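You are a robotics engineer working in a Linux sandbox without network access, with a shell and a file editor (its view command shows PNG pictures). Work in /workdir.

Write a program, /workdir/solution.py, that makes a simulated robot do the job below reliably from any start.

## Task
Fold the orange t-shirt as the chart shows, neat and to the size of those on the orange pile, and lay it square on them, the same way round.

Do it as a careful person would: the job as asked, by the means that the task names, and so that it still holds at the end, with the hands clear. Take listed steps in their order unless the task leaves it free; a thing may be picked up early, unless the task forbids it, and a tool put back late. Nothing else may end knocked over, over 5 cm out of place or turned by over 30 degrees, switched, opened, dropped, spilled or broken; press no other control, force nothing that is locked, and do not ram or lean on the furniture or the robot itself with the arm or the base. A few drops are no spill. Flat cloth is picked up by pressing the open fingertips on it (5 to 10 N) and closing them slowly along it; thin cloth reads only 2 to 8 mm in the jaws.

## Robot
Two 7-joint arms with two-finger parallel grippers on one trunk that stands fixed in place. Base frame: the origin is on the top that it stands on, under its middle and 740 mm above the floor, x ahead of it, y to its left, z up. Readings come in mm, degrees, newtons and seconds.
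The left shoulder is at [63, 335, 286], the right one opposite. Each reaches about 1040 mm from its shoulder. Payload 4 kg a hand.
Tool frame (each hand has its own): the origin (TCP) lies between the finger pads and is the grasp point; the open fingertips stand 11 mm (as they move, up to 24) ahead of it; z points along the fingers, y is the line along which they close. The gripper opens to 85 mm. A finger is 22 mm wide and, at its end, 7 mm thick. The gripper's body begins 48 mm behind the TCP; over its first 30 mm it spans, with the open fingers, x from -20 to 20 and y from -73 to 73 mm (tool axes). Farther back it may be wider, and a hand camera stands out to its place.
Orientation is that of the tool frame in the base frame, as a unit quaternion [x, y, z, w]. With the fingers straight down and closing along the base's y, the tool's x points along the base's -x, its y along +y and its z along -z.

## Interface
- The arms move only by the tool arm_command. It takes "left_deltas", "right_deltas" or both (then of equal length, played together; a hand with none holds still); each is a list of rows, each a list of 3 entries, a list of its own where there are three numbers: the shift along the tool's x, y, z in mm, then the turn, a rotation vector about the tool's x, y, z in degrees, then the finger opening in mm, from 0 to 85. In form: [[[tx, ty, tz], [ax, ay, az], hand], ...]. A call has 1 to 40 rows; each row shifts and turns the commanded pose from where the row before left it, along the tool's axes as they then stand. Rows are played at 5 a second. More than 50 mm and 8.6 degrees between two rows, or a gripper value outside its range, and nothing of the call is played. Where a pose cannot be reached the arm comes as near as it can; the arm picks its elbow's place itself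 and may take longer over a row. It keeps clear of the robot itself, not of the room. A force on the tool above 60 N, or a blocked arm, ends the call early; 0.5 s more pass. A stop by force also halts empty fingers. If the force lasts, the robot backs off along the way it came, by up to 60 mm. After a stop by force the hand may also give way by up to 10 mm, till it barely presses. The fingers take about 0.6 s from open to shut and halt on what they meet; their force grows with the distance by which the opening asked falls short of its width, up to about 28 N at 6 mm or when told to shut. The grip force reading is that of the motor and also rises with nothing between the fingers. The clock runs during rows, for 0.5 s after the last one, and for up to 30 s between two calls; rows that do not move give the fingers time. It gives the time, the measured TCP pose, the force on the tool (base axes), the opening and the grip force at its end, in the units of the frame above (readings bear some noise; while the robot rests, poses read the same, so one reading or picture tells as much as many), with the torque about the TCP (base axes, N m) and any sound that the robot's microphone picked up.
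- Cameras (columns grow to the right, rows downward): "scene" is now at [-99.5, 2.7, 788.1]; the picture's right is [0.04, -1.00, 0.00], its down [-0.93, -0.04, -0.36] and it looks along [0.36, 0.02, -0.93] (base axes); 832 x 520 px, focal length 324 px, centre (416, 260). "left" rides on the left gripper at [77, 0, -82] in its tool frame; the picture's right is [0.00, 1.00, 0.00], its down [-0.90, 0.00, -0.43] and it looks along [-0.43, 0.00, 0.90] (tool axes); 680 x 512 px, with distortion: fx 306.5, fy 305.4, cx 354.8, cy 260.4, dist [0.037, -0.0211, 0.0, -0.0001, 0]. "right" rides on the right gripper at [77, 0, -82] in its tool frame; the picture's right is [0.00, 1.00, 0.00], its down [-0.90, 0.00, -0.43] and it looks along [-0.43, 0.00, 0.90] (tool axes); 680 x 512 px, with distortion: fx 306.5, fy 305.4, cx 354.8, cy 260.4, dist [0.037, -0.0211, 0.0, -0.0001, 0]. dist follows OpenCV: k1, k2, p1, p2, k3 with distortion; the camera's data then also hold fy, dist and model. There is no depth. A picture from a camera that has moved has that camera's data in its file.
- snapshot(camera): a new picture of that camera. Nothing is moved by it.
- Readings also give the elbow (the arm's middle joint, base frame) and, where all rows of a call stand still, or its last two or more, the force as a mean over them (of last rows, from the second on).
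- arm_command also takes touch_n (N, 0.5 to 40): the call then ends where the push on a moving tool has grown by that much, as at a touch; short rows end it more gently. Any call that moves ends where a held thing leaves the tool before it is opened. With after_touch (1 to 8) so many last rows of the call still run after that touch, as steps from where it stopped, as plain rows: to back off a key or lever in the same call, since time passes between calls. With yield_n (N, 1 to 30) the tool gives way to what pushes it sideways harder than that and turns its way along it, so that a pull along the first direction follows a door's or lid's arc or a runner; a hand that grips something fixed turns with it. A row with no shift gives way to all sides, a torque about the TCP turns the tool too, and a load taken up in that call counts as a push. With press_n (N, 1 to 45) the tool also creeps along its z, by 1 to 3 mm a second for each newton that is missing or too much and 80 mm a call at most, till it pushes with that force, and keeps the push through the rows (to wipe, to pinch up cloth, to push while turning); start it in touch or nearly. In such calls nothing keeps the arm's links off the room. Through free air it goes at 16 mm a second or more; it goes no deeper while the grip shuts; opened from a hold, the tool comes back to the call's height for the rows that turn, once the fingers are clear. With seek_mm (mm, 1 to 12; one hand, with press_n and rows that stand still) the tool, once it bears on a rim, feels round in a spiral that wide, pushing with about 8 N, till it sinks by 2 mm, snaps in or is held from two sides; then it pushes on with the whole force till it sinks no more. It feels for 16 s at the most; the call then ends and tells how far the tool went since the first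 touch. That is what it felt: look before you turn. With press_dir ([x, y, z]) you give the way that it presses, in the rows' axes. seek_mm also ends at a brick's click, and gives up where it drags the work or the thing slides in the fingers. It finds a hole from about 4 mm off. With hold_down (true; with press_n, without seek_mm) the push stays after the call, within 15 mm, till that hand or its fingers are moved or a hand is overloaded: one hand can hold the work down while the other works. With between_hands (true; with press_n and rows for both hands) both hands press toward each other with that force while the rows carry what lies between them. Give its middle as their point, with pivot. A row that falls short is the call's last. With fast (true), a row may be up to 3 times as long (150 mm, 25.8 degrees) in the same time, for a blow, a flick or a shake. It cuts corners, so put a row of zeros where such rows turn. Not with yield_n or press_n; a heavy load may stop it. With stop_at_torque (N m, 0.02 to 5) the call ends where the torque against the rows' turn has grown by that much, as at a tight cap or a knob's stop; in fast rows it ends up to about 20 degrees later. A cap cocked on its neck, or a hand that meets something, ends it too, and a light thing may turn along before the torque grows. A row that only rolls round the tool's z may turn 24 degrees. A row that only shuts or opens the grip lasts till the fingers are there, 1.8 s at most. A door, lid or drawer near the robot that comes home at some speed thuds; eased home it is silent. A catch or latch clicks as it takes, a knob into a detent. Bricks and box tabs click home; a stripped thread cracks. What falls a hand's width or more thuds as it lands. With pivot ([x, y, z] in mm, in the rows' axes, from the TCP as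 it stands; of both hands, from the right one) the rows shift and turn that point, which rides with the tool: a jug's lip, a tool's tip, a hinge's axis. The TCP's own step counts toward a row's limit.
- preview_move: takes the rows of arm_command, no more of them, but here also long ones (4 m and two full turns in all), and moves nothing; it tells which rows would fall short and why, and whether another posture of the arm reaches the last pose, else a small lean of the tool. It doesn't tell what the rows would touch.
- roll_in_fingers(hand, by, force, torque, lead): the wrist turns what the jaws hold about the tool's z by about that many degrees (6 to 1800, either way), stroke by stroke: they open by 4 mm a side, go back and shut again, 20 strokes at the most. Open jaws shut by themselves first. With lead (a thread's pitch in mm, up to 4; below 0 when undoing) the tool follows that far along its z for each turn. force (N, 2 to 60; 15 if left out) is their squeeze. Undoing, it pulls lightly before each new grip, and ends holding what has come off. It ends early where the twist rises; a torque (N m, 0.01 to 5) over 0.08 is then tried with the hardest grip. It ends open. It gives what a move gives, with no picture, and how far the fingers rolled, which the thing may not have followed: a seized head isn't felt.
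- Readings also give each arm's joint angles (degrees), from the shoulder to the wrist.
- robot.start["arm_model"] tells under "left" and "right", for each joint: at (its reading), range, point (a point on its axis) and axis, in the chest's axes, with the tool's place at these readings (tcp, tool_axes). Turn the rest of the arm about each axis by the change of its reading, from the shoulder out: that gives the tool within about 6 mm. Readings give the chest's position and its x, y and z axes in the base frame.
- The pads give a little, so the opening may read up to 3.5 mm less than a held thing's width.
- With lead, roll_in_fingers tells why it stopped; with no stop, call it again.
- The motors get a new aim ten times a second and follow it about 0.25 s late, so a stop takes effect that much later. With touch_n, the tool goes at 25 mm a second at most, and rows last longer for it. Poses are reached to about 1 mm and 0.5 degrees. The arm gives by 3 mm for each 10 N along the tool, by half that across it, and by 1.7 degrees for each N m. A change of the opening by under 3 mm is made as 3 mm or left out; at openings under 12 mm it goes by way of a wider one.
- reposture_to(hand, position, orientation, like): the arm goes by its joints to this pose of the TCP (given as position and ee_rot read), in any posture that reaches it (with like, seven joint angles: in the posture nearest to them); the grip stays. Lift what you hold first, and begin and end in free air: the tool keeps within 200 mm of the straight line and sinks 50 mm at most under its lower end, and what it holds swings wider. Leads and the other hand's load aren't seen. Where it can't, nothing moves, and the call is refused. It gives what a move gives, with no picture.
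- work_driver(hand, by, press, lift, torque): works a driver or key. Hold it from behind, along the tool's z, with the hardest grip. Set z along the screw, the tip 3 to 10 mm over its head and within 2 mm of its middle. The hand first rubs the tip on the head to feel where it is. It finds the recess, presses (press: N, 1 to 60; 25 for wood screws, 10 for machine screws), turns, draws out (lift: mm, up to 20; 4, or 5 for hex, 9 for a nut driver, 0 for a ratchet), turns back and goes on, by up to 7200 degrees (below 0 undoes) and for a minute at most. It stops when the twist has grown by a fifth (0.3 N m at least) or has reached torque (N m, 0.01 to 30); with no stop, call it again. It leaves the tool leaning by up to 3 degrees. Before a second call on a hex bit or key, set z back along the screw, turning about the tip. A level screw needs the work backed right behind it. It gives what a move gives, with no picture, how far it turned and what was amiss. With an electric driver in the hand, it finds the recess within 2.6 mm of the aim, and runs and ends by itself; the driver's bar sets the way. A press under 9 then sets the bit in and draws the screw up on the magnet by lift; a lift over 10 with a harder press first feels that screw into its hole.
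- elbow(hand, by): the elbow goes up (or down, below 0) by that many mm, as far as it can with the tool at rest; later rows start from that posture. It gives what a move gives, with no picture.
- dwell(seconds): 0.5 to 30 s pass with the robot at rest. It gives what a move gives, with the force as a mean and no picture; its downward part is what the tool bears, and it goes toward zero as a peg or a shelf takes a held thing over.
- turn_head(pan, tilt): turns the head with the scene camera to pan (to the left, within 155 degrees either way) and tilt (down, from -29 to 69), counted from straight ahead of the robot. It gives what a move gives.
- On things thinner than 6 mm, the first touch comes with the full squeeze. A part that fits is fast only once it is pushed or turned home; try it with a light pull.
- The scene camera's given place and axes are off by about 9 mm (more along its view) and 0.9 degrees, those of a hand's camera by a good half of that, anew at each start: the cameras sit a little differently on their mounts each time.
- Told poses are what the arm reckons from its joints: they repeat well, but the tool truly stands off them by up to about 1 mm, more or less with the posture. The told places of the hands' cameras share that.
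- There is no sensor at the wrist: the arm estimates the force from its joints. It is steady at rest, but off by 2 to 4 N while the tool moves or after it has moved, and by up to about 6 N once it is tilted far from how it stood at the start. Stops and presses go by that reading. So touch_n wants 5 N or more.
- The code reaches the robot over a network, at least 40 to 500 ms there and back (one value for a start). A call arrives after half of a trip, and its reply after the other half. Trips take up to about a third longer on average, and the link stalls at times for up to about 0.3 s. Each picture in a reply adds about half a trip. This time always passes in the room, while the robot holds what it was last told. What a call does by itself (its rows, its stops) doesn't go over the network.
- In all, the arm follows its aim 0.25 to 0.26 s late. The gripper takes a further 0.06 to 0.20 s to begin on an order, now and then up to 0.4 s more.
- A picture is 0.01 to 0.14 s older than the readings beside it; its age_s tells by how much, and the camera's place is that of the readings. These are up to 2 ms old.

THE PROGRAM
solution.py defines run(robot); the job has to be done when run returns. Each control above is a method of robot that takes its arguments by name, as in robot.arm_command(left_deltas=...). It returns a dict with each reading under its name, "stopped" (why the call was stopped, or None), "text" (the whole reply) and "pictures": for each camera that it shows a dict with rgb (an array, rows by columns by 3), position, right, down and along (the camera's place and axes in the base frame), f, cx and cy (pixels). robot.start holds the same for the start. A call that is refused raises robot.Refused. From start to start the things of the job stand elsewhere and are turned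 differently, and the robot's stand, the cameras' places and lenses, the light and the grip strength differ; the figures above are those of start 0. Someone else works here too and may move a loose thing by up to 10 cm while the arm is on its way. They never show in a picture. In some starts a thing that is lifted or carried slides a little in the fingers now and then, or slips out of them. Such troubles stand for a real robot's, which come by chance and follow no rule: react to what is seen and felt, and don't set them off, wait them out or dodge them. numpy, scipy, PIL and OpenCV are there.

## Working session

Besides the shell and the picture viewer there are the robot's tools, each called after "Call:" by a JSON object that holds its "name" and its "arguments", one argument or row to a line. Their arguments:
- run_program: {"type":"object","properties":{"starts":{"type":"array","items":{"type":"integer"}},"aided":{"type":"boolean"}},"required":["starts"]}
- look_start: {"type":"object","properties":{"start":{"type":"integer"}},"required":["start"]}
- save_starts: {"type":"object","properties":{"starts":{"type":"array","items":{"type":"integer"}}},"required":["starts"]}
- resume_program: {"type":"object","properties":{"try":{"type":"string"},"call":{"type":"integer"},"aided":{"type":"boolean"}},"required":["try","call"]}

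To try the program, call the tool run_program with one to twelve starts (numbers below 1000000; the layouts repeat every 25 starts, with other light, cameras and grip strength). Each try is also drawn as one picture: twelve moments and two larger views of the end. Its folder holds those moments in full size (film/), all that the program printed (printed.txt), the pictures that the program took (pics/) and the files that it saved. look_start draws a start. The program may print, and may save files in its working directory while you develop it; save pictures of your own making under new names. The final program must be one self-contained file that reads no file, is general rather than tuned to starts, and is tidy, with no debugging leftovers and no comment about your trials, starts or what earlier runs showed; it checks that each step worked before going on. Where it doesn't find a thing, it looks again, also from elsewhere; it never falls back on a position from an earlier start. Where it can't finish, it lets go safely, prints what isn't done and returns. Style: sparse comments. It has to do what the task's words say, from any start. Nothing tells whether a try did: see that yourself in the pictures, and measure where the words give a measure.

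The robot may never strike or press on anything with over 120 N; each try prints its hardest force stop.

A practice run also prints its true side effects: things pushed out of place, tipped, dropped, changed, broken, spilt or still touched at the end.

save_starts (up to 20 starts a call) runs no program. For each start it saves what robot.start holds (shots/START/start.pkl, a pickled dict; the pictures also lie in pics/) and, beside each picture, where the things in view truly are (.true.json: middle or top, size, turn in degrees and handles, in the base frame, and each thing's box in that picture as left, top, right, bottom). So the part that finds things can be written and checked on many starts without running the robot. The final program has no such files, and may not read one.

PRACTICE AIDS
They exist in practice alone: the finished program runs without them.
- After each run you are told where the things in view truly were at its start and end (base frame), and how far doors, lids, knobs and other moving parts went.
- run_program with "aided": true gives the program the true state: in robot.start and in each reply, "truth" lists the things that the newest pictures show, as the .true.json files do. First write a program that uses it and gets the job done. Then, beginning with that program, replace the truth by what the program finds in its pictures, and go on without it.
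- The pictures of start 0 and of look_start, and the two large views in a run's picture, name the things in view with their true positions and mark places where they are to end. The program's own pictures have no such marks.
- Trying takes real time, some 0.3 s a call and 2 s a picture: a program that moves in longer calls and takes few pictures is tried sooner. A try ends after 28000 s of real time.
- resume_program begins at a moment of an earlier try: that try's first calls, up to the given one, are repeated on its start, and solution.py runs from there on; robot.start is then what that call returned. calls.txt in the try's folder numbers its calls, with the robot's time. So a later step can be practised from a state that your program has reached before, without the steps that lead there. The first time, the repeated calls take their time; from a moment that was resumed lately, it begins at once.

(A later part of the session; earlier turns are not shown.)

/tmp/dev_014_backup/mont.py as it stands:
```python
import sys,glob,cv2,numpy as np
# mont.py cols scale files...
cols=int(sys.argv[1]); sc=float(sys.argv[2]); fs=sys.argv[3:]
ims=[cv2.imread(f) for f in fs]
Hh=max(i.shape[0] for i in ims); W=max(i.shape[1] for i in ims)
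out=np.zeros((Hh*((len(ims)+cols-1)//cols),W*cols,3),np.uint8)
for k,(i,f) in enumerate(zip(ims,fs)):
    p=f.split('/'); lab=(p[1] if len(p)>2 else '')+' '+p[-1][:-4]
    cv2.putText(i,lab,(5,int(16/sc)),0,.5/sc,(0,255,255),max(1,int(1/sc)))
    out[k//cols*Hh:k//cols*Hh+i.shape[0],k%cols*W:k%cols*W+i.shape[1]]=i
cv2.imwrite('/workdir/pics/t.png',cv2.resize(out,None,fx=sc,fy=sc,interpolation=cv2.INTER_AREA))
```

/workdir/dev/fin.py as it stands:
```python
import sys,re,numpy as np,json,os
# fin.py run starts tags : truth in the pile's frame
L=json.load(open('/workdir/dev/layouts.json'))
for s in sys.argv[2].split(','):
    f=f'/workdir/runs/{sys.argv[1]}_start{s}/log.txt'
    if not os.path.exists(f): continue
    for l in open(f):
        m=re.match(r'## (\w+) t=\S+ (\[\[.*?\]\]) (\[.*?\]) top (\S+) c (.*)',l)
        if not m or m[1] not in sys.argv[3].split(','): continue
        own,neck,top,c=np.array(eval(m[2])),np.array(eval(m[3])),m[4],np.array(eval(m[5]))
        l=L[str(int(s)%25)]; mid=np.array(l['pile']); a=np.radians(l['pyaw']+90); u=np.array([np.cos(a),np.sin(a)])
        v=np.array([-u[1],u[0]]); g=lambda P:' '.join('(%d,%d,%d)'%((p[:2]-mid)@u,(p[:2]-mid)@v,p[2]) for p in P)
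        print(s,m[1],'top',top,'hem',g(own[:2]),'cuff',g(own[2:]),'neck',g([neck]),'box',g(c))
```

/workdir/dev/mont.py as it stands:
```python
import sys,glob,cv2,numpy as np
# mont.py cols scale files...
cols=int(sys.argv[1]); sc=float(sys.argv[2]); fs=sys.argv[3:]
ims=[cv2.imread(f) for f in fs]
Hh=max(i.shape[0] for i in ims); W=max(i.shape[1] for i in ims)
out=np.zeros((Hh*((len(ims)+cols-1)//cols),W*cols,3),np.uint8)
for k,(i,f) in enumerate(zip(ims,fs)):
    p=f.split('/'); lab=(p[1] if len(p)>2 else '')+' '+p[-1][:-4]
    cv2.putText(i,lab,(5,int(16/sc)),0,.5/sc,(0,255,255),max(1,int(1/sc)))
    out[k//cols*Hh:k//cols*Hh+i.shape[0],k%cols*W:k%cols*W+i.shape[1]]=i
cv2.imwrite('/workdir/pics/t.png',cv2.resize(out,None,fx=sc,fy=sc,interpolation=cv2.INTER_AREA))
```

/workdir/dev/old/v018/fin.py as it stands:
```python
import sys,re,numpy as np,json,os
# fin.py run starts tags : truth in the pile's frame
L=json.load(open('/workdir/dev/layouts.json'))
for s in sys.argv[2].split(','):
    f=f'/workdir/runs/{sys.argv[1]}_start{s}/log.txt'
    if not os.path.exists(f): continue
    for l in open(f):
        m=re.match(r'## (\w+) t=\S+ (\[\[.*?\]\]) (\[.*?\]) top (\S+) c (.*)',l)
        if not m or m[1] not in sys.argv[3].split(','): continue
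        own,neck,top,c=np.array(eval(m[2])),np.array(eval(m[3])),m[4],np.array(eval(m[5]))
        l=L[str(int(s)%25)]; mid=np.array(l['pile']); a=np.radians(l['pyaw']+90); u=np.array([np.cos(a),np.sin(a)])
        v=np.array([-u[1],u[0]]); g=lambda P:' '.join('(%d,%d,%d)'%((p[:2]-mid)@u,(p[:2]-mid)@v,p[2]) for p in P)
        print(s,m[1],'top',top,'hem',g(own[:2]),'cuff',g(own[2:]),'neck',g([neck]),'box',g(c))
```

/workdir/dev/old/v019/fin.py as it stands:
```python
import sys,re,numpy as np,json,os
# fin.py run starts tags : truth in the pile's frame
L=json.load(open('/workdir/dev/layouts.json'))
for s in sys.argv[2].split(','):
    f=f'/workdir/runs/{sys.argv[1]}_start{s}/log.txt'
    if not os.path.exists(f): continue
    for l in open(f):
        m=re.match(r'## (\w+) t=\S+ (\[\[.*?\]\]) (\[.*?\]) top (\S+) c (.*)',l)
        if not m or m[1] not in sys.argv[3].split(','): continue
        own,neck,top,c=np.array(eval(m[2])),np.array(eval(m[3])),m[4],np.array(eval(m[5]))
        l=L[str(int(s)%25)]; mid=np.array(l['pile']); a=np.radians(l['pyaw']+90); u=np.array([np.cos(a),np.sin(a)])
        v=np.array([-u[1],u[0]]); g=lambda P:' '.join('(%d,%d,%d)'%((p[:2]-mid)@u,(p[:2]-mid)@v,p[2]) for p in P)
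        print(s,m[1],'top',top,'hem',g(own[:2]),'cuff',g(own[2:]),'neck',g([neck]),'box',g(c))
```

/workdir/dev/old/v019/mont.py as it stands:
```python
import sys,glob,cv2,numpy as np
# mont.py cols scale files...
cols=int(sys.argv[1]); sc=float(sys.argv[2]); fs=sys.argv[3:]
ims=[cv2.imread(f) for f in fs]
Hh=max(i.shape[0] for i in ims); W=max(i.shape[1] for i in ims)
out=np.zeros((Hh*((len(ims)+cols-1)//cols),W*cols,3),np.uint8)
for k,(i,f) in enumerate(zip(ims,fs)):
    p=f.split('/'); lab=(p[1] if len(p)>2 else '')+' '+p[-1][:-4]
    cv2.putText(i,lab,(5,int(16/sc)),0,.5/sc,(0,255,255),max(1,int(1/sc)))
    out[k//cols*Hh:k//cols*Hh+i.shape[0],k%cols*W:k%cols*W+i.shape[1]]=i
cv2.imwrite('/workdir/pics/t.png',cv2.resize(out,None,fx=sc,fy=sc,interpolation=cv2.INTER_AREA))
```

```bash
cd /workdir; for s in 0 20 11 9 2 4 6 16 23 3 8 13; do echo "== $s"; grep -E "RETRY|FAILED|BEST|^end|^pack|^folded|^crease|^strip|left behind|^slid|^spread|back out|^shoulders" runs/024_start$s/log.txt | cut -c1-150; done; python3 dev/grid.py 024 20,11,9,2,4,6,16,3,8 pack0,pack1,wiped,end 0.75 2 "(0,300,0,300)"
```

```text
== 0
plan 10 prior 177 rough 219 ['152', '50', '800', '100'] 99 s -1 [252,166,260] [198,183,256] stay BEST
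RETRY spread a hand fell short
RETRY spread the hem's corners are not to be seen
RETRY spread the hem's corners are not to be seen
FAILED the hem's corners are not to be seen
== 20
plan 10 prior 183 rough 227 ['153', '50', '737', '100'] 91 s -1 [252,166,260] [198,183,256] stay BEST
spread [481,415] 160 [227,2]
crease [104,107,105,104]
slid [[-1,3],[479,5]]
crease [110,113,109,102]
plan 142 prior 56 rough 95 ['58', '28'] 38 s [217,152,-86] 165.0  BEST
slid [[-1,-4],[479,-6]]
strip ['-100', '-104', '-103', '-107', '98', '104', '105', '106'] neck [482,5]
shoulders 165.0 [-1,-6] 0
folded [213,-36] -84 [246,213]
plan 71 prior 43 rough 127 ['453', '59'] 46 s [189,-124,36]  BEST
pack [190,-124] 33 [251,212] [106,112] [[64,-84],[70,84]] 50
left behind [0. 0.] [7.4, 7.4]
   back out ['left']
end None
== 11
plan 10 prior 177 rough 217 ['159', '50', '646', '102'] 106 s -1 [252,166,260] [198,183,256]  BEST
spread [482,416] 157 [227,11]
crease [102,101,97,97]
slid [[-2,-1],[478,6]]
crease [110,109,109,104]
plan 142 prior 55 rough 93 ['53', '28'] 35 s [206,154,-85] 165.0  BEST
slid [[-6,2],[473,-33]]
RETRY fold_hem the shirt did not come along
plan 142 prior 46 rough 91 ['75'] 31 s [208,160,-89] 165.0  BEST
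strip ['-96', '-102', '-102', '-104', '100', '102', '103', '103'] neck [483,-6]
shoulders 165.0 [-3,3] 0
folded [209,-26] -89 [246,214]
plan 71 prior 42 rough 122 ['549', '74'] 36 s [224,-131,1]  BEST
pack [228,-130] 0 [251,215] [105,113] [[63,-84],[70,84]] 51
left behind [0. 0.] [9.2, 6.4]
   back out ['left']
end None
== 9
plan 10 prior 183 rough 225 ['153', '50', '679', '102'] 90 s -1 [252,166,260] [198,183,256] stay BEST
spread [485,416] 159 [228,2]
crease [107,108,105,103]
slid [[-2,2],[478,7]]
crease [113,98,80,61]
plan 142 prior 78 rough 130 ['52', '66'] 34 s [179,168,-81] 165.0  BEST
slid [[3,2],[483,-15]]
strip ['-100', '-99', '-97', '-97', '100', '98', '97', '98'] neck [480,2]
shoulders 165.0 [-1,6] -2
folded [210,-20] -84 [247,202]
plan 71 prior 43 rough 140 ['414', '102'] 44 s [205,-127,16]  BEST
pack [206,-124] 13 [251,203] [104,113] [[62,-84],[70,84]] 51
left behind [0. 0.] [8.1, 7.2]
end ('[6,3]', -1.3, '[241,208]', '[31,-5]')
== 2
plan 10 prior 114 rough 167 ['111', '53', '646', '114'] 148 s -1 [228,180,268] [168,210,268]  BEST
spread [485,456] 170 [227,0]
crease [112,112,107,103]
slid [[-1,2],[479,2]]
crease [109,112,110,104]
plan 142 prior 43 rough 73 ['50', '3'] 42 s [226,154,-84] 165.0  BEST
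slid [[-2,-2],[478,-4]]
strip ['-97', '-100', '-100', '-99', '95', '101', '101', '98'] neck [482,-1]
shoulders 165.0 [-5,-9] -4
folded [239,-29] -86 [249,201]
plan 71 prior 34 rough 95 ['324', '4'] 58 s [255,-34,4]  BEST
pack [255,-37] 1 [251,203] [104,112] [[62,-84],[70,84]] 50
left behind [0. 0.] [8.1, 6.0]
end ('[11,2]', -91.3, '[217,246]', '[50,1]')
== 4
plan 10 prior 129 rough 198 ['198', '40', '577', '76'] 109 s 1 [278,-163,104] [244,-178,108]  BEST
spread [482,454] 169 [232,3]
crease [106,111,109,105]
slid [[-1,-1],[479,-7]]
crease [112,115,112,112]
plan 142 prior 45 rough 64 ['25', '19'] 37 s [280,-131,88] 165.0  BEST
slid [[-1,4],[479,5]]
strip ['-97', '-104', '-104', '-106', '96', '103', '104', '106'] neck [483,4]
shoulders 165.0 [-11,-10] -1
folded [292,48] 89 [250,210]
plan 71 prior 31 rough 104 ['679', '1'] 72 s [250,-71,59]  BEST
pack [251,-69] 59 [249,210] [106,109] [[64,-84],[67,84]] 50
left behind [0. 0.] [8.1, 7.8]
end ('[19,0]', -179.6, '[246,219]', '[77,-11]')
== 6
plan 10 prior 1130 rough 1187 ['271', '111', '1015', '41'] 64 s -1 [92,229,308] [60,178,300] stay BEST
spread [488,353] 142 [220,3]
crease [113,115,108,105]
slid [[-5,8],[475,-1]]
crease [114,101,87,71]
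plan 142 prior 71 rough 205 ['144', '25'] 56 s [121,175,-56] 165.0  BEST
slid [[-2,-1],[478,-2]]
strip ['-101', '-101', '-97', '-98', '100', '100', '99', '98'] neck [486,7]
shoulders 165.0 [1,-8] -3
folded [217,10] -56 [249,205]
plan 71 prior 33 rough 74 ['81', '3'] 24 s [254,-74,4]  BEST
pack [253,-72] 2 [253,205] [99,116] [[57,-84],[71,84]] 53
left behind [0. 0.] [8.7, 7.2]
end ('[5,-1]', -179.8, '[242,212]', '[57,-4]')
== 16
plan 10 prior 1044 rough 1051 ['4', '4', '61', '42'] 32 s 1 [473,-187,136] [413,-257,136]  BEST
spread [480,371] 144 [234,-1]
crease [115,117,113,103]
slid [[0,-1],[480,-2]]
crease [112,112,109,109]
plan 142 prior 74 rough 89 ['56', '1'] 35 s [394,-210,126] 165.0  BEST
slid [[-21,-4],[459,3]]
strip ['-105', '-109', '-108', '-111', '103', '109', '109', '108'] neck [481,1]
shoulders 165.0 [0,-12] 1
folded [302,-67] 126 [253,222]
plan 71 prior 26 rough 59 ['71', '3'] 61 s [279,-88,96]  BEST
pack [282,-87] 97 [254,220] [113,103] [[71,-84],[61,84]] 50
left behind [0. 0.] [8.4, 7.6]
end ('[8,4]', 177.6, '[246,221]', '[73,10]')
== 23
plan 10 prior 1027 rough 1084 ['205', '95', '859', '28'] 97 s -1 [69,248,312] [36,199,304] stay BEST
spread [477,340] 132 [232,21]
crease [109,109,101,99]
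slid [[-5,14],[475,1]]
crease [121,121,116,107]
plan 142 prior 72 rough 199 ['129', '55'] 31 s [101,195,-56] 75.0  BEST
slid [[-5,-2],[475,1]]
strip ['-98', '-96', '-92', '-99', '96', '98', '97', '91'] neck [479,-3]
RETRY fold_hem an edge of the shirt is not where it should be
plan 142 prior 41 rough 174 ['135', '54'] 32 s [106,184,-50] 75.0  BEST
slid [[-6,-1],[474,0]]
strip ['-85', '-95', '-94', '-46', '98', '95', '94', '-105'] neck [402,2]
RETRY fold_hem an edge of the shirt is not where it should be
plan 142 prior 58 rough 207 ['151', '50'] 26 s [108,175,-50] 165.0  BEST
slid [[-28,1],[452,-12]]
RETRY fold_hem an edge of the shirt is not where it should be
FAILED an edge of the shirt is not where it should be
== 3
plan 10 prior 893 rough 946 ['211', '117', '501', '27'] 55 s -1 [69,248,312] [46,189,304] stay BEST
spread [482,342] 131 [222,26]
crease [113,111,104,100]
slid [[-6,6],[474,1]]
crease [119,110,94,72]
plan 142 prior 94 rough 207 ['115', '48'] 39 s [93,190,-54] 165.0  BEST
slid [[-5,-1],[475,-6]]
strip ['-106', '-104', '-101', '-103', '102', '105', '103', '99'] neck [485,2]
shoulders 165.0 [-6,-23] -1
folded [178,30] -55 [252,219]
plan 71 prior 40 rough 121 ['72', '142'] 73 s [276,-57,35]  BEST
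pack [270,-47] 30 [254,213] [105,110] [[63,-84],[68,84]] 50
left behind [0. 0.] [7.9, 7.6]
end ('[1,2]', 1.0, '[241,216]', '[13,-12]')
== 8
plan 10 prior 88 rough 100 ['21', '2', '120', '2'] 83 s 1 [448,-309,128] [418,-399,128]  BEST
spread [487,447] 169 [229,8]
crease [109,109,106,100]
slid [[1,0],[481,0]]
crease [117,120,113,112]
plan 142 prior 44 rough 60 ['72', '2'] 34 s [378,-253,120] 75.0  BEST
slid [[-6,-5],[474,1]]
strip ['-105', '-109', '-107', '-107', '103', '108', '107', '105'] neck [482,1]
shoulders 75.0 [-5,-1] 1
folded [245,-18] 121 [254,222]
plan 71 prior 27 rough 91 ['472', '3'] 43 s [283,-98,101]  BEST
pack [282,-96] 101 [251,222] [110,109] [[68,-84],[67,84]] 50
left behind [0. 0.] [7.2, 7.7]
end ('[5,0]', 3.2, '[241,222]', '[26,-10]')
== 13
plan 10 prior 136 rough 188 ['132', '86', '457', '112'] 111 s -1 [205,209,276] [125,219,276]  BEST
spread [485,419] 164 [224,6]
crease [107,103,100,96]
slid [[-3,-1],[477,6]]
crease [111,111,107,103]
plan 142 prior 44 rough 74 ['41', '13'] 39 s [290,185,-94] 165.0  BEST
slid [[-1,-4],[479,-1]]
strip ['-97', '-95', '-92', '-91', '94', '96', '93', '91'] neck [485,3]
RETRY fold_hem an edge of the shirt is not where it should be
plan 142 prior 40 rough 58 ['28', '33'] 34 s [294,160,-93] 165.0  BEST
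slid [[-17,-11],[457,67]]
RETRY fold_hem the shirt did not come along
plan 142 prior 32 rough 82 ['64', '13'] 72 s [302,239,-93] 75.0  BEST
slid [[34,-8],[511,48]]
RETRY fold_hem an edge of the shirt is not where it should be
FAILED an edge of the shirt is not where it should be
```

View /workdir/pics/t.png

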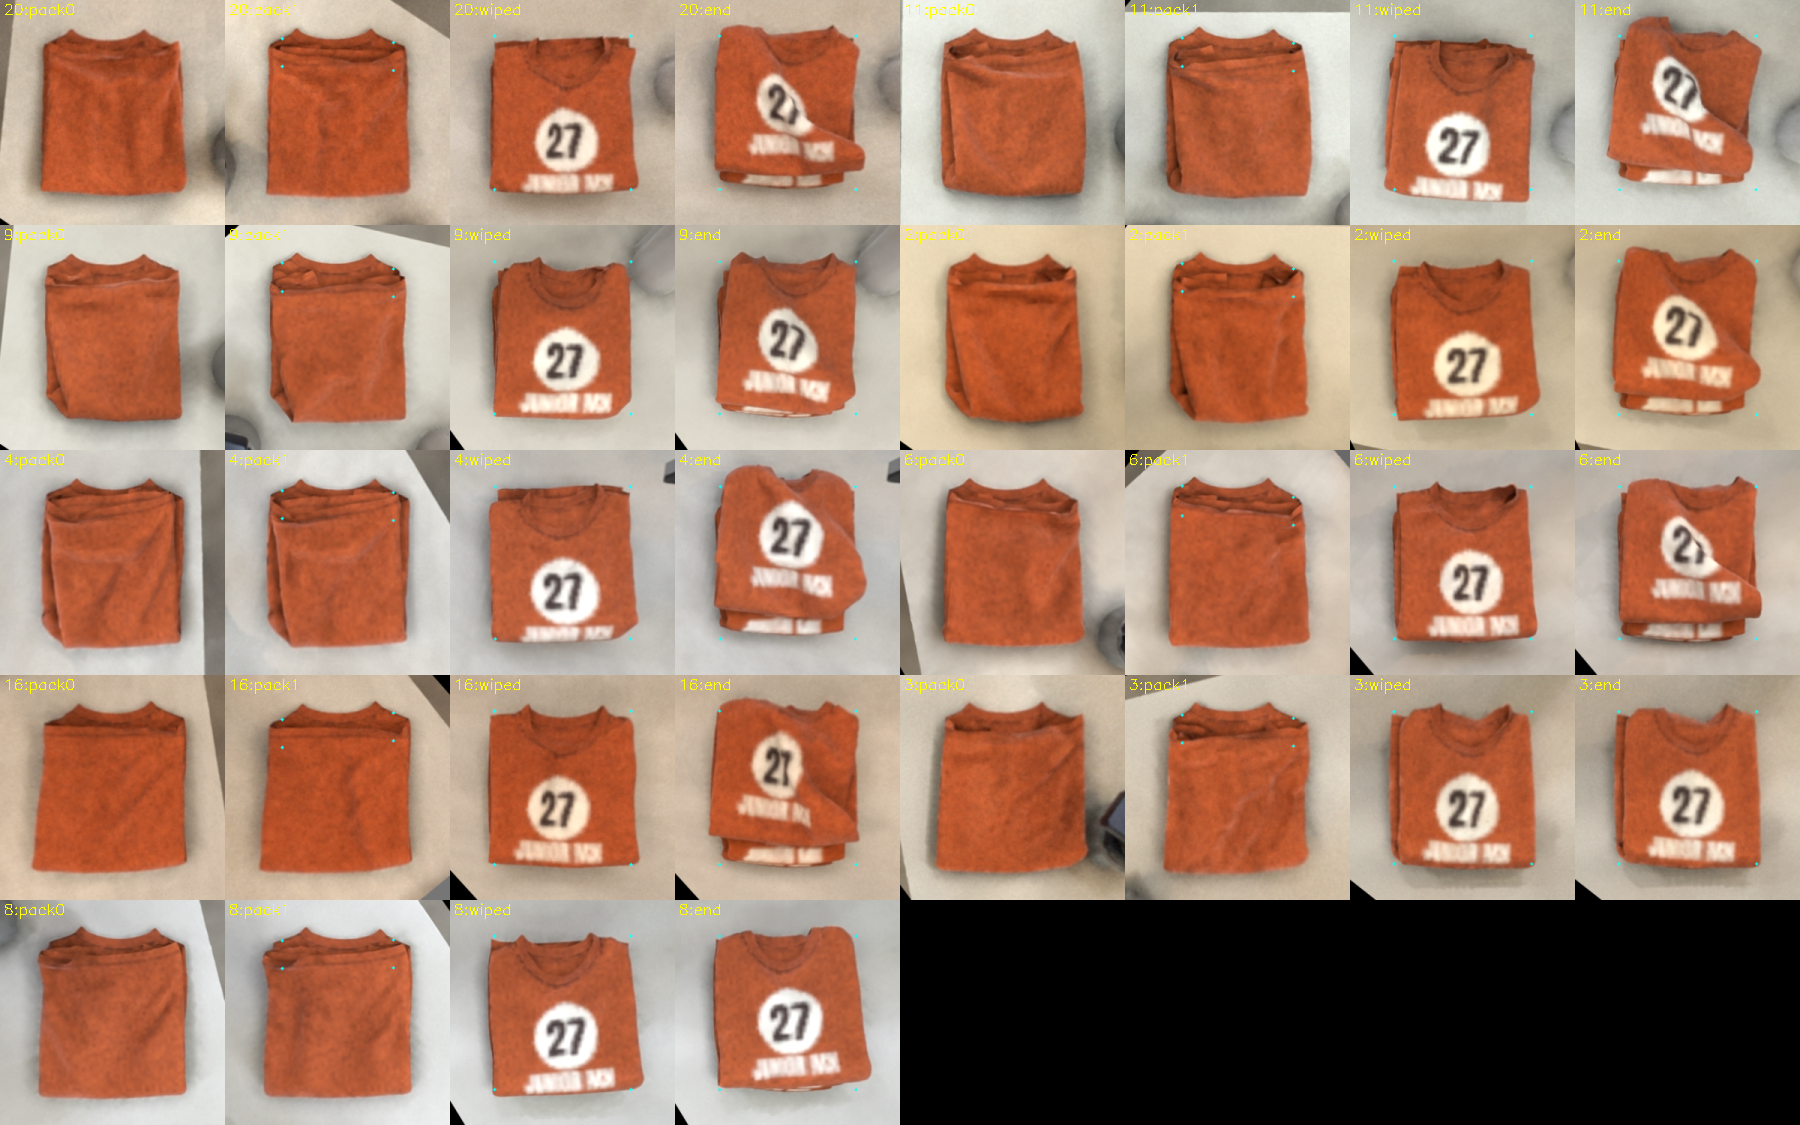

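```bash
cd /workdir && python3 dev/fin.py 024 20,11,9,2,4,6,16,3,8 wiped; python3 dev/sweep.py 024 20,11,9,2,4,6,16,3,8 2>&1 | cut -c1-110; echo; sed -n '/STEP spread/,/RETRY/p' runs/024_start0/log.txt | cut -c1-330
```

```text
20 wiped top 75.0 hem (105,33,56) (111,-40,55) cuff (13,49,52) (47,71,51) neck (102,-8,48) box (-113,-103,45) (110,-100,56) (110,100,44) (-111,112,52)
11 wiped top 76.0 hem (101,39,54) (99,-48,58) cuff (7,39,47) (-8,-3,49) neck (94,-10,52) box (-127,-84,59) (86,-114,42) (112,96,46) (-112,116,48)
9 wiped top 78.0 hem (98,42,53) (103,-43,53) cuff (7,55,51) (42,36,57) neck (102,-12,49) box (91,-106,50) (107,96,46) (-116,105,50) (-117,-77,61)
2 wiped top 80.0 hem (105,37,62) (105,-34,54) cuff (9,46,50) (23,20,51) neck (104,1,58) box (-92,-103,70) (98,-100,50) (112,90,48) (-120,98,58)
4 wiped top 80.0 hem (111,36,54) (113,-39,54) cuff (8,-17,51) (4,-32,51) neck (98,1,48) box (-104,-88,60) (105,-106,48) (113,94,48) (-110,108,49)
6 wiped top 82.0 hem (104,32,52) (101,-33,57) cuff (23,9,47) (-14,33,50) neck (105,-14,51) box (-111,-102,60) (113,-102,45) (107,97,53) (-109,99,68)
16 wiped top 74.0 hem (110,45,49) (105,-51,52) cuff (45,-58,51) (35,92,50) neck (108,-2,50) box (-110,-111,63) (110,-102,45) (114,106,41) (-109,112,65)
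3 wiped top 79.0 hem (106,38,52) (95,-42,54) cuff (31,-41,49) (-6,-6,52) neck (106,-16,50) box (99,-106,50) (115,105,54) (-102,103,49) (-117,-109,40)
8 wiped top 71.0 hem (106,54,52) (106,-42,52) cuff (11,-19,49) (0,-38,50) neck (99,6,50) box (-111,-117,45) (109,-102,39) (114,103,51) (-120,105,53)
Traceback (most recent call last):
  File "/workdir/dev/sweep.py", line 14, in <module>
    p,F=get(before,h); q,F2=get(after[1],h); t=np.array(eval(tk[h]),float); sg=np.sign(P.local(p)[1])
                            ~~~^^^^^^^^^^^^
  File "/workdir/dev/sweep.py", line 11, in get
    def get(x,h): m=re.search(r'\| '+h[0]+r' (\[.*?\]) e\S+ F(\[.*?\])',x); return np.array(eval(m[1]),float),
                                                                                                 ~^^^
TypeError: 'NoneType' object is not subscriptable

STEP spread() at 52.9
t=78.8 r=219  | l [261,207,385,107,0,0] e1/1 F[1,-1,0] w85.2 | r [380,-479,331,155,0,0] e1/1 F[0,2,1] w85.2
t=82.1 r=223  | l [380,479,331,205,0,0] e1/1 F[1,0,0] w85.2 | r [380,-479,330,155,0,0] e1/0 F[0,2,2] w85.2
take 811 {'left': '[189,10,4,8,0,0]', 'right': '[222,-267,7,188,-16,-2]'}
t=91.5 r=238  | l [278,226,263,99,0,0] e1/0 F[2,1,-1] w40.8 | r [294,-365,255,173,-9,-1] e0/0 F[1,0,2] w40.4
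t=94.8 r=242  | l [188,9,54,8,0,0] e2/0 F[0,0,0] w40.8 | r [221,-267,57,189,-16,-2] e1/0 F[2,2,2] w40.4
   elbow left [107,41] 1.7 [57,28,-14,123,12,30,92]
t=98.3 r=261  | l [189,8,6,8,0,0] e2/0 F[0,1,0] w40.8 | r [221,-267,8,188,-16,-2] e0/0 F[1,1,3] w40.4
t=101.7 r=325  | l [189,6,4,8,0,0] e2/0 F[0,-1,7] w2.8 | r [221,-267,6,188,-16,-2] e1/0 F[1,-1,8] w3.2
   plan strain 8 row 26/48 pair (4, 14) at [83,-229,490,73,-1,-30,398,-334,490,253,16,-5]
t=107.5 r=465  | l [147,-206,484,68,-1,-23] e8/1 F[5,1,0] w2.4 | r [449,-334,487,248,10,0] e4/0 F[-2,1,0] w3.2
t=109.0 r=495  | l [25,-254,491,78,0,-30] e646/46 F[6,2,2] w2.4 | r [345,-333,491,259,21,-15] e654/26 F[-2,2,1] w3.2
   !! [87,17,-12,57,7,76,5] [-13,-17,-22,86,12,91,71] [25,-254,491,78,0,-30,345,-333,491,259,21,-15] ['left hand out of reach, approached as far as the arm can: row 4 (row 4: the arm would meet the other arm; short by 6.0 mm and 0.0 degrees)']
   elbow right [76,76] 1.0 [-13,-17,-22,86,12,91,71]
t=111.0 r=529  | l [22,-254,491,78,-1,-30] e647/47 F[4,2,0] w2.4 | r [336,-331,490,260,25,-10] e653/27 F[0,0,0] w3.2
   !! [87,17,-12,57,7,77,4] [-11,-22,-15,90,6,86,78] [22,-254,491,78,-1,-30,336,-331,490,260,25,-10] ['left hand out of reach, approached as far as the arm can: row 1 (row 1: the arm would meet the other arm; short by 18.0 mm and 6.0 degrees)']
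   elbow right [85,84] 0.9 [-11,-22,-15,90,6,86,77]
t=113.1 r=559  | l [19,-256,492,79,-3,-29] e649/46 F[4,2,1] w2.4 | r [334,-330,489,260,28,-10] e653/30 F[-1,0,1] w3.2
   !! [86,18,-12,55,5,79,4] [-11,-24,-14,93,6,84,77] [19,-256,492,79,-3,-29,334,-330,489,260,28,-10] ['left hand out of reach, approached as far as the arm can: row 1 (row 1: the arm would meet the other arm; short by 9.0 mm and 6.0 degrees)']
   elbow right [100,19] 1.8 [17,-23,-3,93,17,86,63]
RETRY spread a hand fell short
```

```bash
cd /workdir && for s in 13 23; do echo == $s; sed -n '/^strip/,/RETRY/p' runs/024_start$s/log.txt | sed '/RETRY/q' | cut -c1-230; done; ls runs/024_start13/pics | tr '\n' ' '; ls runs/024_start23/pics | tr '\n' ' '
```

```text
== 13
strip ['-97', '-95', '-92', '-91', '94', '96', '93', '91'] neck [485,3]
take 49 {'right': '[201,180,7,356,-8,-7]', 'left': '[349,146,7,176,-8,-7]'}
t=285.3 r=1279  | l [364,300,260,189,-5,-4] e1/0 F[2,0,1] w38.0 | r [284,-124,260,263,-4,-4] e1/0 F[1,-1,2] w38.3
t=289.0 r=1283  | l [350,146,57,177,-8,-8] e1/0 F[-1,1,1] w38.0 | r [200,179,57,356,-8,-7] e1/0 F[0,0,0] w38.3
   elbow left [78,57] 1.5 [9,31,-19,120,-2,36,-20]
   elbow right [150,61] 2.1 [62,52,-19,73,9,66,97]
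t=294.1 r=1291  | l [349,146,9,176,-9,-7] e1/0 F[1,0,2] w38.0 | r [201,180,7,356,-8,-8] e1/0 F[0,0,0] w38.3
t=296.9 r=1316  | r [199,162,5,356,-8,-8] e1/0 F[2,2,8] w3.2 | l [348,128,8,176,-8,-7] e2/0 F[-1,2,6] w5.6
t=298.3 r=1328  | l [350,166,28,176,-7,-5] e2/1 F[-1,0,-1] w5.2 | r [200,175,26,356,-7,-4] e5/0 F[2,-2,-1] w3.2
t=303.6 r=1375  | l [342,12,156,176,-2,9] e2/0 F[1,0,0] w5.2 | r [192,22,158,356,-2,9] e0/0 F[0,-1,1] w3.2
RETRY fold_hem an edge of the shirt is not where it should be
== 23
strip ['-98', '-96', '-92', '-99', '96', '98', '97', '91'] neck [479,-3]
take 157 {'left': '[63,126,9,34,21,5]', 'right': '[155,227,8,214,-5,-13]'}
   detour 4
t=273.1 r=1319  | l [257,336,327,139,4,17] e1/0 F[1,0,0] w38.0 | r [312,-264,260,173,-2,-4] e0/0 F[-1,-1,-1] w38.5
   elbow left [62,60] 0.8 [-5,-17,-21,114,11,83,24]
t=276.8 r=1323  | l [150,216,269,81,10,22] e1/0 F[-1,0,0] w38.0 | r [242,-41,187,191,-4,-8] e2/0 F[0,2,-1] w38.5
   elbow left [73,23] 2.0 [48,-7,-29,120,11,85,19]
   elbow right [99,8] 2.2 [58,18,-1,105,1,66,-48]
t=285.0 r=1331  | l [63,126,60,34,21,3] e1/0 F[0,-1,0] w38.0 | r [154,226,58,214,-5,-14] e1/0 F[-1,0,0] w38.5
t=285.9 r=1335  | l [64,126,11,34,21,4] e1/0 F[1,0,3] w38.0 | r [155,227,9,214,-5,-13] e1/0 F[-1,-2,2] w38.5
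t=288.5 r=1354  | l [74,111,10,34,21,4] e2/0 F[0,0,7] w3.9 | r [163,212,5,214,-5,-13] e3/1 F[-3,2,7] w6.0
t=290.5 r=1373  | l [48,147,28,34,19,6] e2/0 F[1,-2,1] w3.9 | r [159,220,24,214,-6,-9] e6/0 F[-3,0,-2] w4.4
t=295.5 r=1429  | l [186,-54,158,34,1,10] e1/0 F[-1,0,0] w3.9 | r [295,19,159,214,-8,5] e1/0 F[-1,2,0] w4.4
RETRY fold_hem an edge of the shirt is not where it should be
000_left.json 000_left.png 000_right.json 000_right.png 000_scene.json 000_scene.png 006_scene.json 006_scene.png 008_right.json 008_right.png 011_right.json 011_right.png 015_right.json 015_right.png 017_right.json 017_right.png 020_right.json 020_right.png 024_left.json 024_left.png 027_left.json 027_left.png 032_left.json 032_left.png 038_scene.json 038_scene.png 055_scene.json 055_scene.png 056_scene.json 056_scene.png 057_scene.json 057_scene.png 074_scene.json 074_scene.png 075_scene.json 075_scene.png 087_scene.json 087_scene.png 088_scene.json 088_scene.png 089_scene.json 089_scene.png 103_scene.json 103_scene.png 104_scene.json 104_scene.png 105_scene.json 105_scene.png 113_scene.json 113_scene.png 114_scene.json 114_scene.png 115_scene.json 115_scene.png 125_left.json 125_left.png 126_right.json 126_right.png 134_scene.json 134_scene.png 135_scene.json 135_scene.png 151_scene.json 151_scene.png 152_scene.json 152_scene.png 154_scene.json 154_scene.png 155_scene.json 155_scene.png 163_scene.json 163_scene.png 164_scene.json 164_scene.png 165_scene.json 165_scene.png 000_left.json 000_left.png 000_right.json 000_right.png 000_scene.json 000_scene.png 008_scene.json 008_scene.png 010_right.json 010_right.png 014_right.json 014_right.png 016_right.json 016_right.png 020_right.json 020_right.png 023_right.json 023_right.png 026_left.json 026_left.png 029_left.json 029_left.png 032_left.json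 032_left.png 038_scene.json 038_scene.png 060_scene.json 060_scene.png 061_scene.json 061_scene.png 062_scene.json 062_scene.png 086_scene.json 086_scene.png 087_scene.json 087_scene.png 104_scene.json 104_scene.png 105_scene.json 105_scene.png 106_scene.json 106_scene.png 124_scene.json 124_scene.png 125_scene.json 125_scene.png 126_scene.json 126_scene.png 136_scene.json 136_scene.png 137_scene.json 137_scene.png 138_scene.json 138_scene.png 150_left.json 150_left.png 151_right.json 151_right.png 163_scene.json 163_scene.png 164_scene.json 164_scene.png 172_scene.json 172_scene.png 173_scene.json 173_scene.png 174_scene.json 174_scene.png 182_left.json 182_left.png 183_right.json 183_right.png 191_scene.json 191_scene.png 192_scene.json 192_scene.png 200_scene.json 200_scene.png 201_scene.json 201_scene.png 202_scene.json 202_scene.png 
```

```bash
cd /workdir && python3 dev/mont.py 3 0.8 runs/024_start13/pics/{125_left,126_right,115_scene}.png runs/024_start23/pics/{150_left,151_right,138_scene}.png; cp pics/t.png pics/t2.png; python3 dev/grid.py 024 13,23,9,6,20,3 flat,drag,half,strip,moved 0.7 1 "(40,440,60,500)"; grep "^## \(moved\|lift\|strip\)" runs/024_start{13,23}/log.txt | cut -c1-220
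```

```text
runs/024_start13/log.txt:## strip t=0 [[109, 219, 17], [163, 215, 18], [105, -162, 17], [177, -160, 21]] [185, -244, 2] top 29.0 c [[223, 235, 10], [36, 211, 12], [95, -247, 13], [270, -233, 5]]
runs/024_start13/log.txt:## moved t=0 [[262, 186, 17], [317, 174, 18], [196, -189, 18], [267, -200, 21]] [261, -285, 2] top 29.0 c [[189, 190, 12], [171, -272, 12], [346, -289, 5], [381, 182, 5]]
runs/024_start13/log.txt:## moved t=0 [[233, 166, 32], [287, 173, 25], [240, -16, 17], [311, -20, 21]] [314, -105, 2] top 49.0 c [[339, 195, 22], [170, 149, 4], [259, -126, 5], [399, -99, 5]]
runs/024_start13/log.txt:## moved t=0 [[226, 174, 31], [297, 217, 13], [240, -16, 18], [312, -20, 21]] [315, -105, 2] top 48.0 c [[343, 229, 9], [167, 146, 4], [259, -126, 5], [399, -99, 5]]
runs/024_start23/log.txt:## strip t=0 [[19, 190, 17], [61, 220, 7], [265, -107, 26], [286, -59, 12]] [298, -174, 2] top 30.0 c [[-43, 157, 2], [218, -222, 5], [369, -115, 10], [112, 268, 2]]
runs/024_start23/log.txt:## moved t=0 [[74, 174, 17], [117, 204, 8], [325, -122, 25], [346, -76, 11]] [354, -191, 2] top 30.0 c [[13, 141, 4], [274, -238, 5], [427, -134, 10], [168, 252, 2]]
runs/024_start23/log.txt:## moved t=0 [[115, 160, 37], [157, 193, 36], [313, -46, 25], [328, 3, 11]] [353, -111, 2] top 43.0 c [[54, 122, 9], [278, -169, 6], [417, -45, 5], [173, 252, 31]]
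runs/024_start23/log.txt:## moved t=0 [[139, 155, 34], [209, 174, 29], [256, 8, 24], [271, 57, 12]] [295, -57, 2] top 54.0 c [[29, 141, 5], [220, -114, 6], [360, 9, 5], [159, 257, 11]]
```

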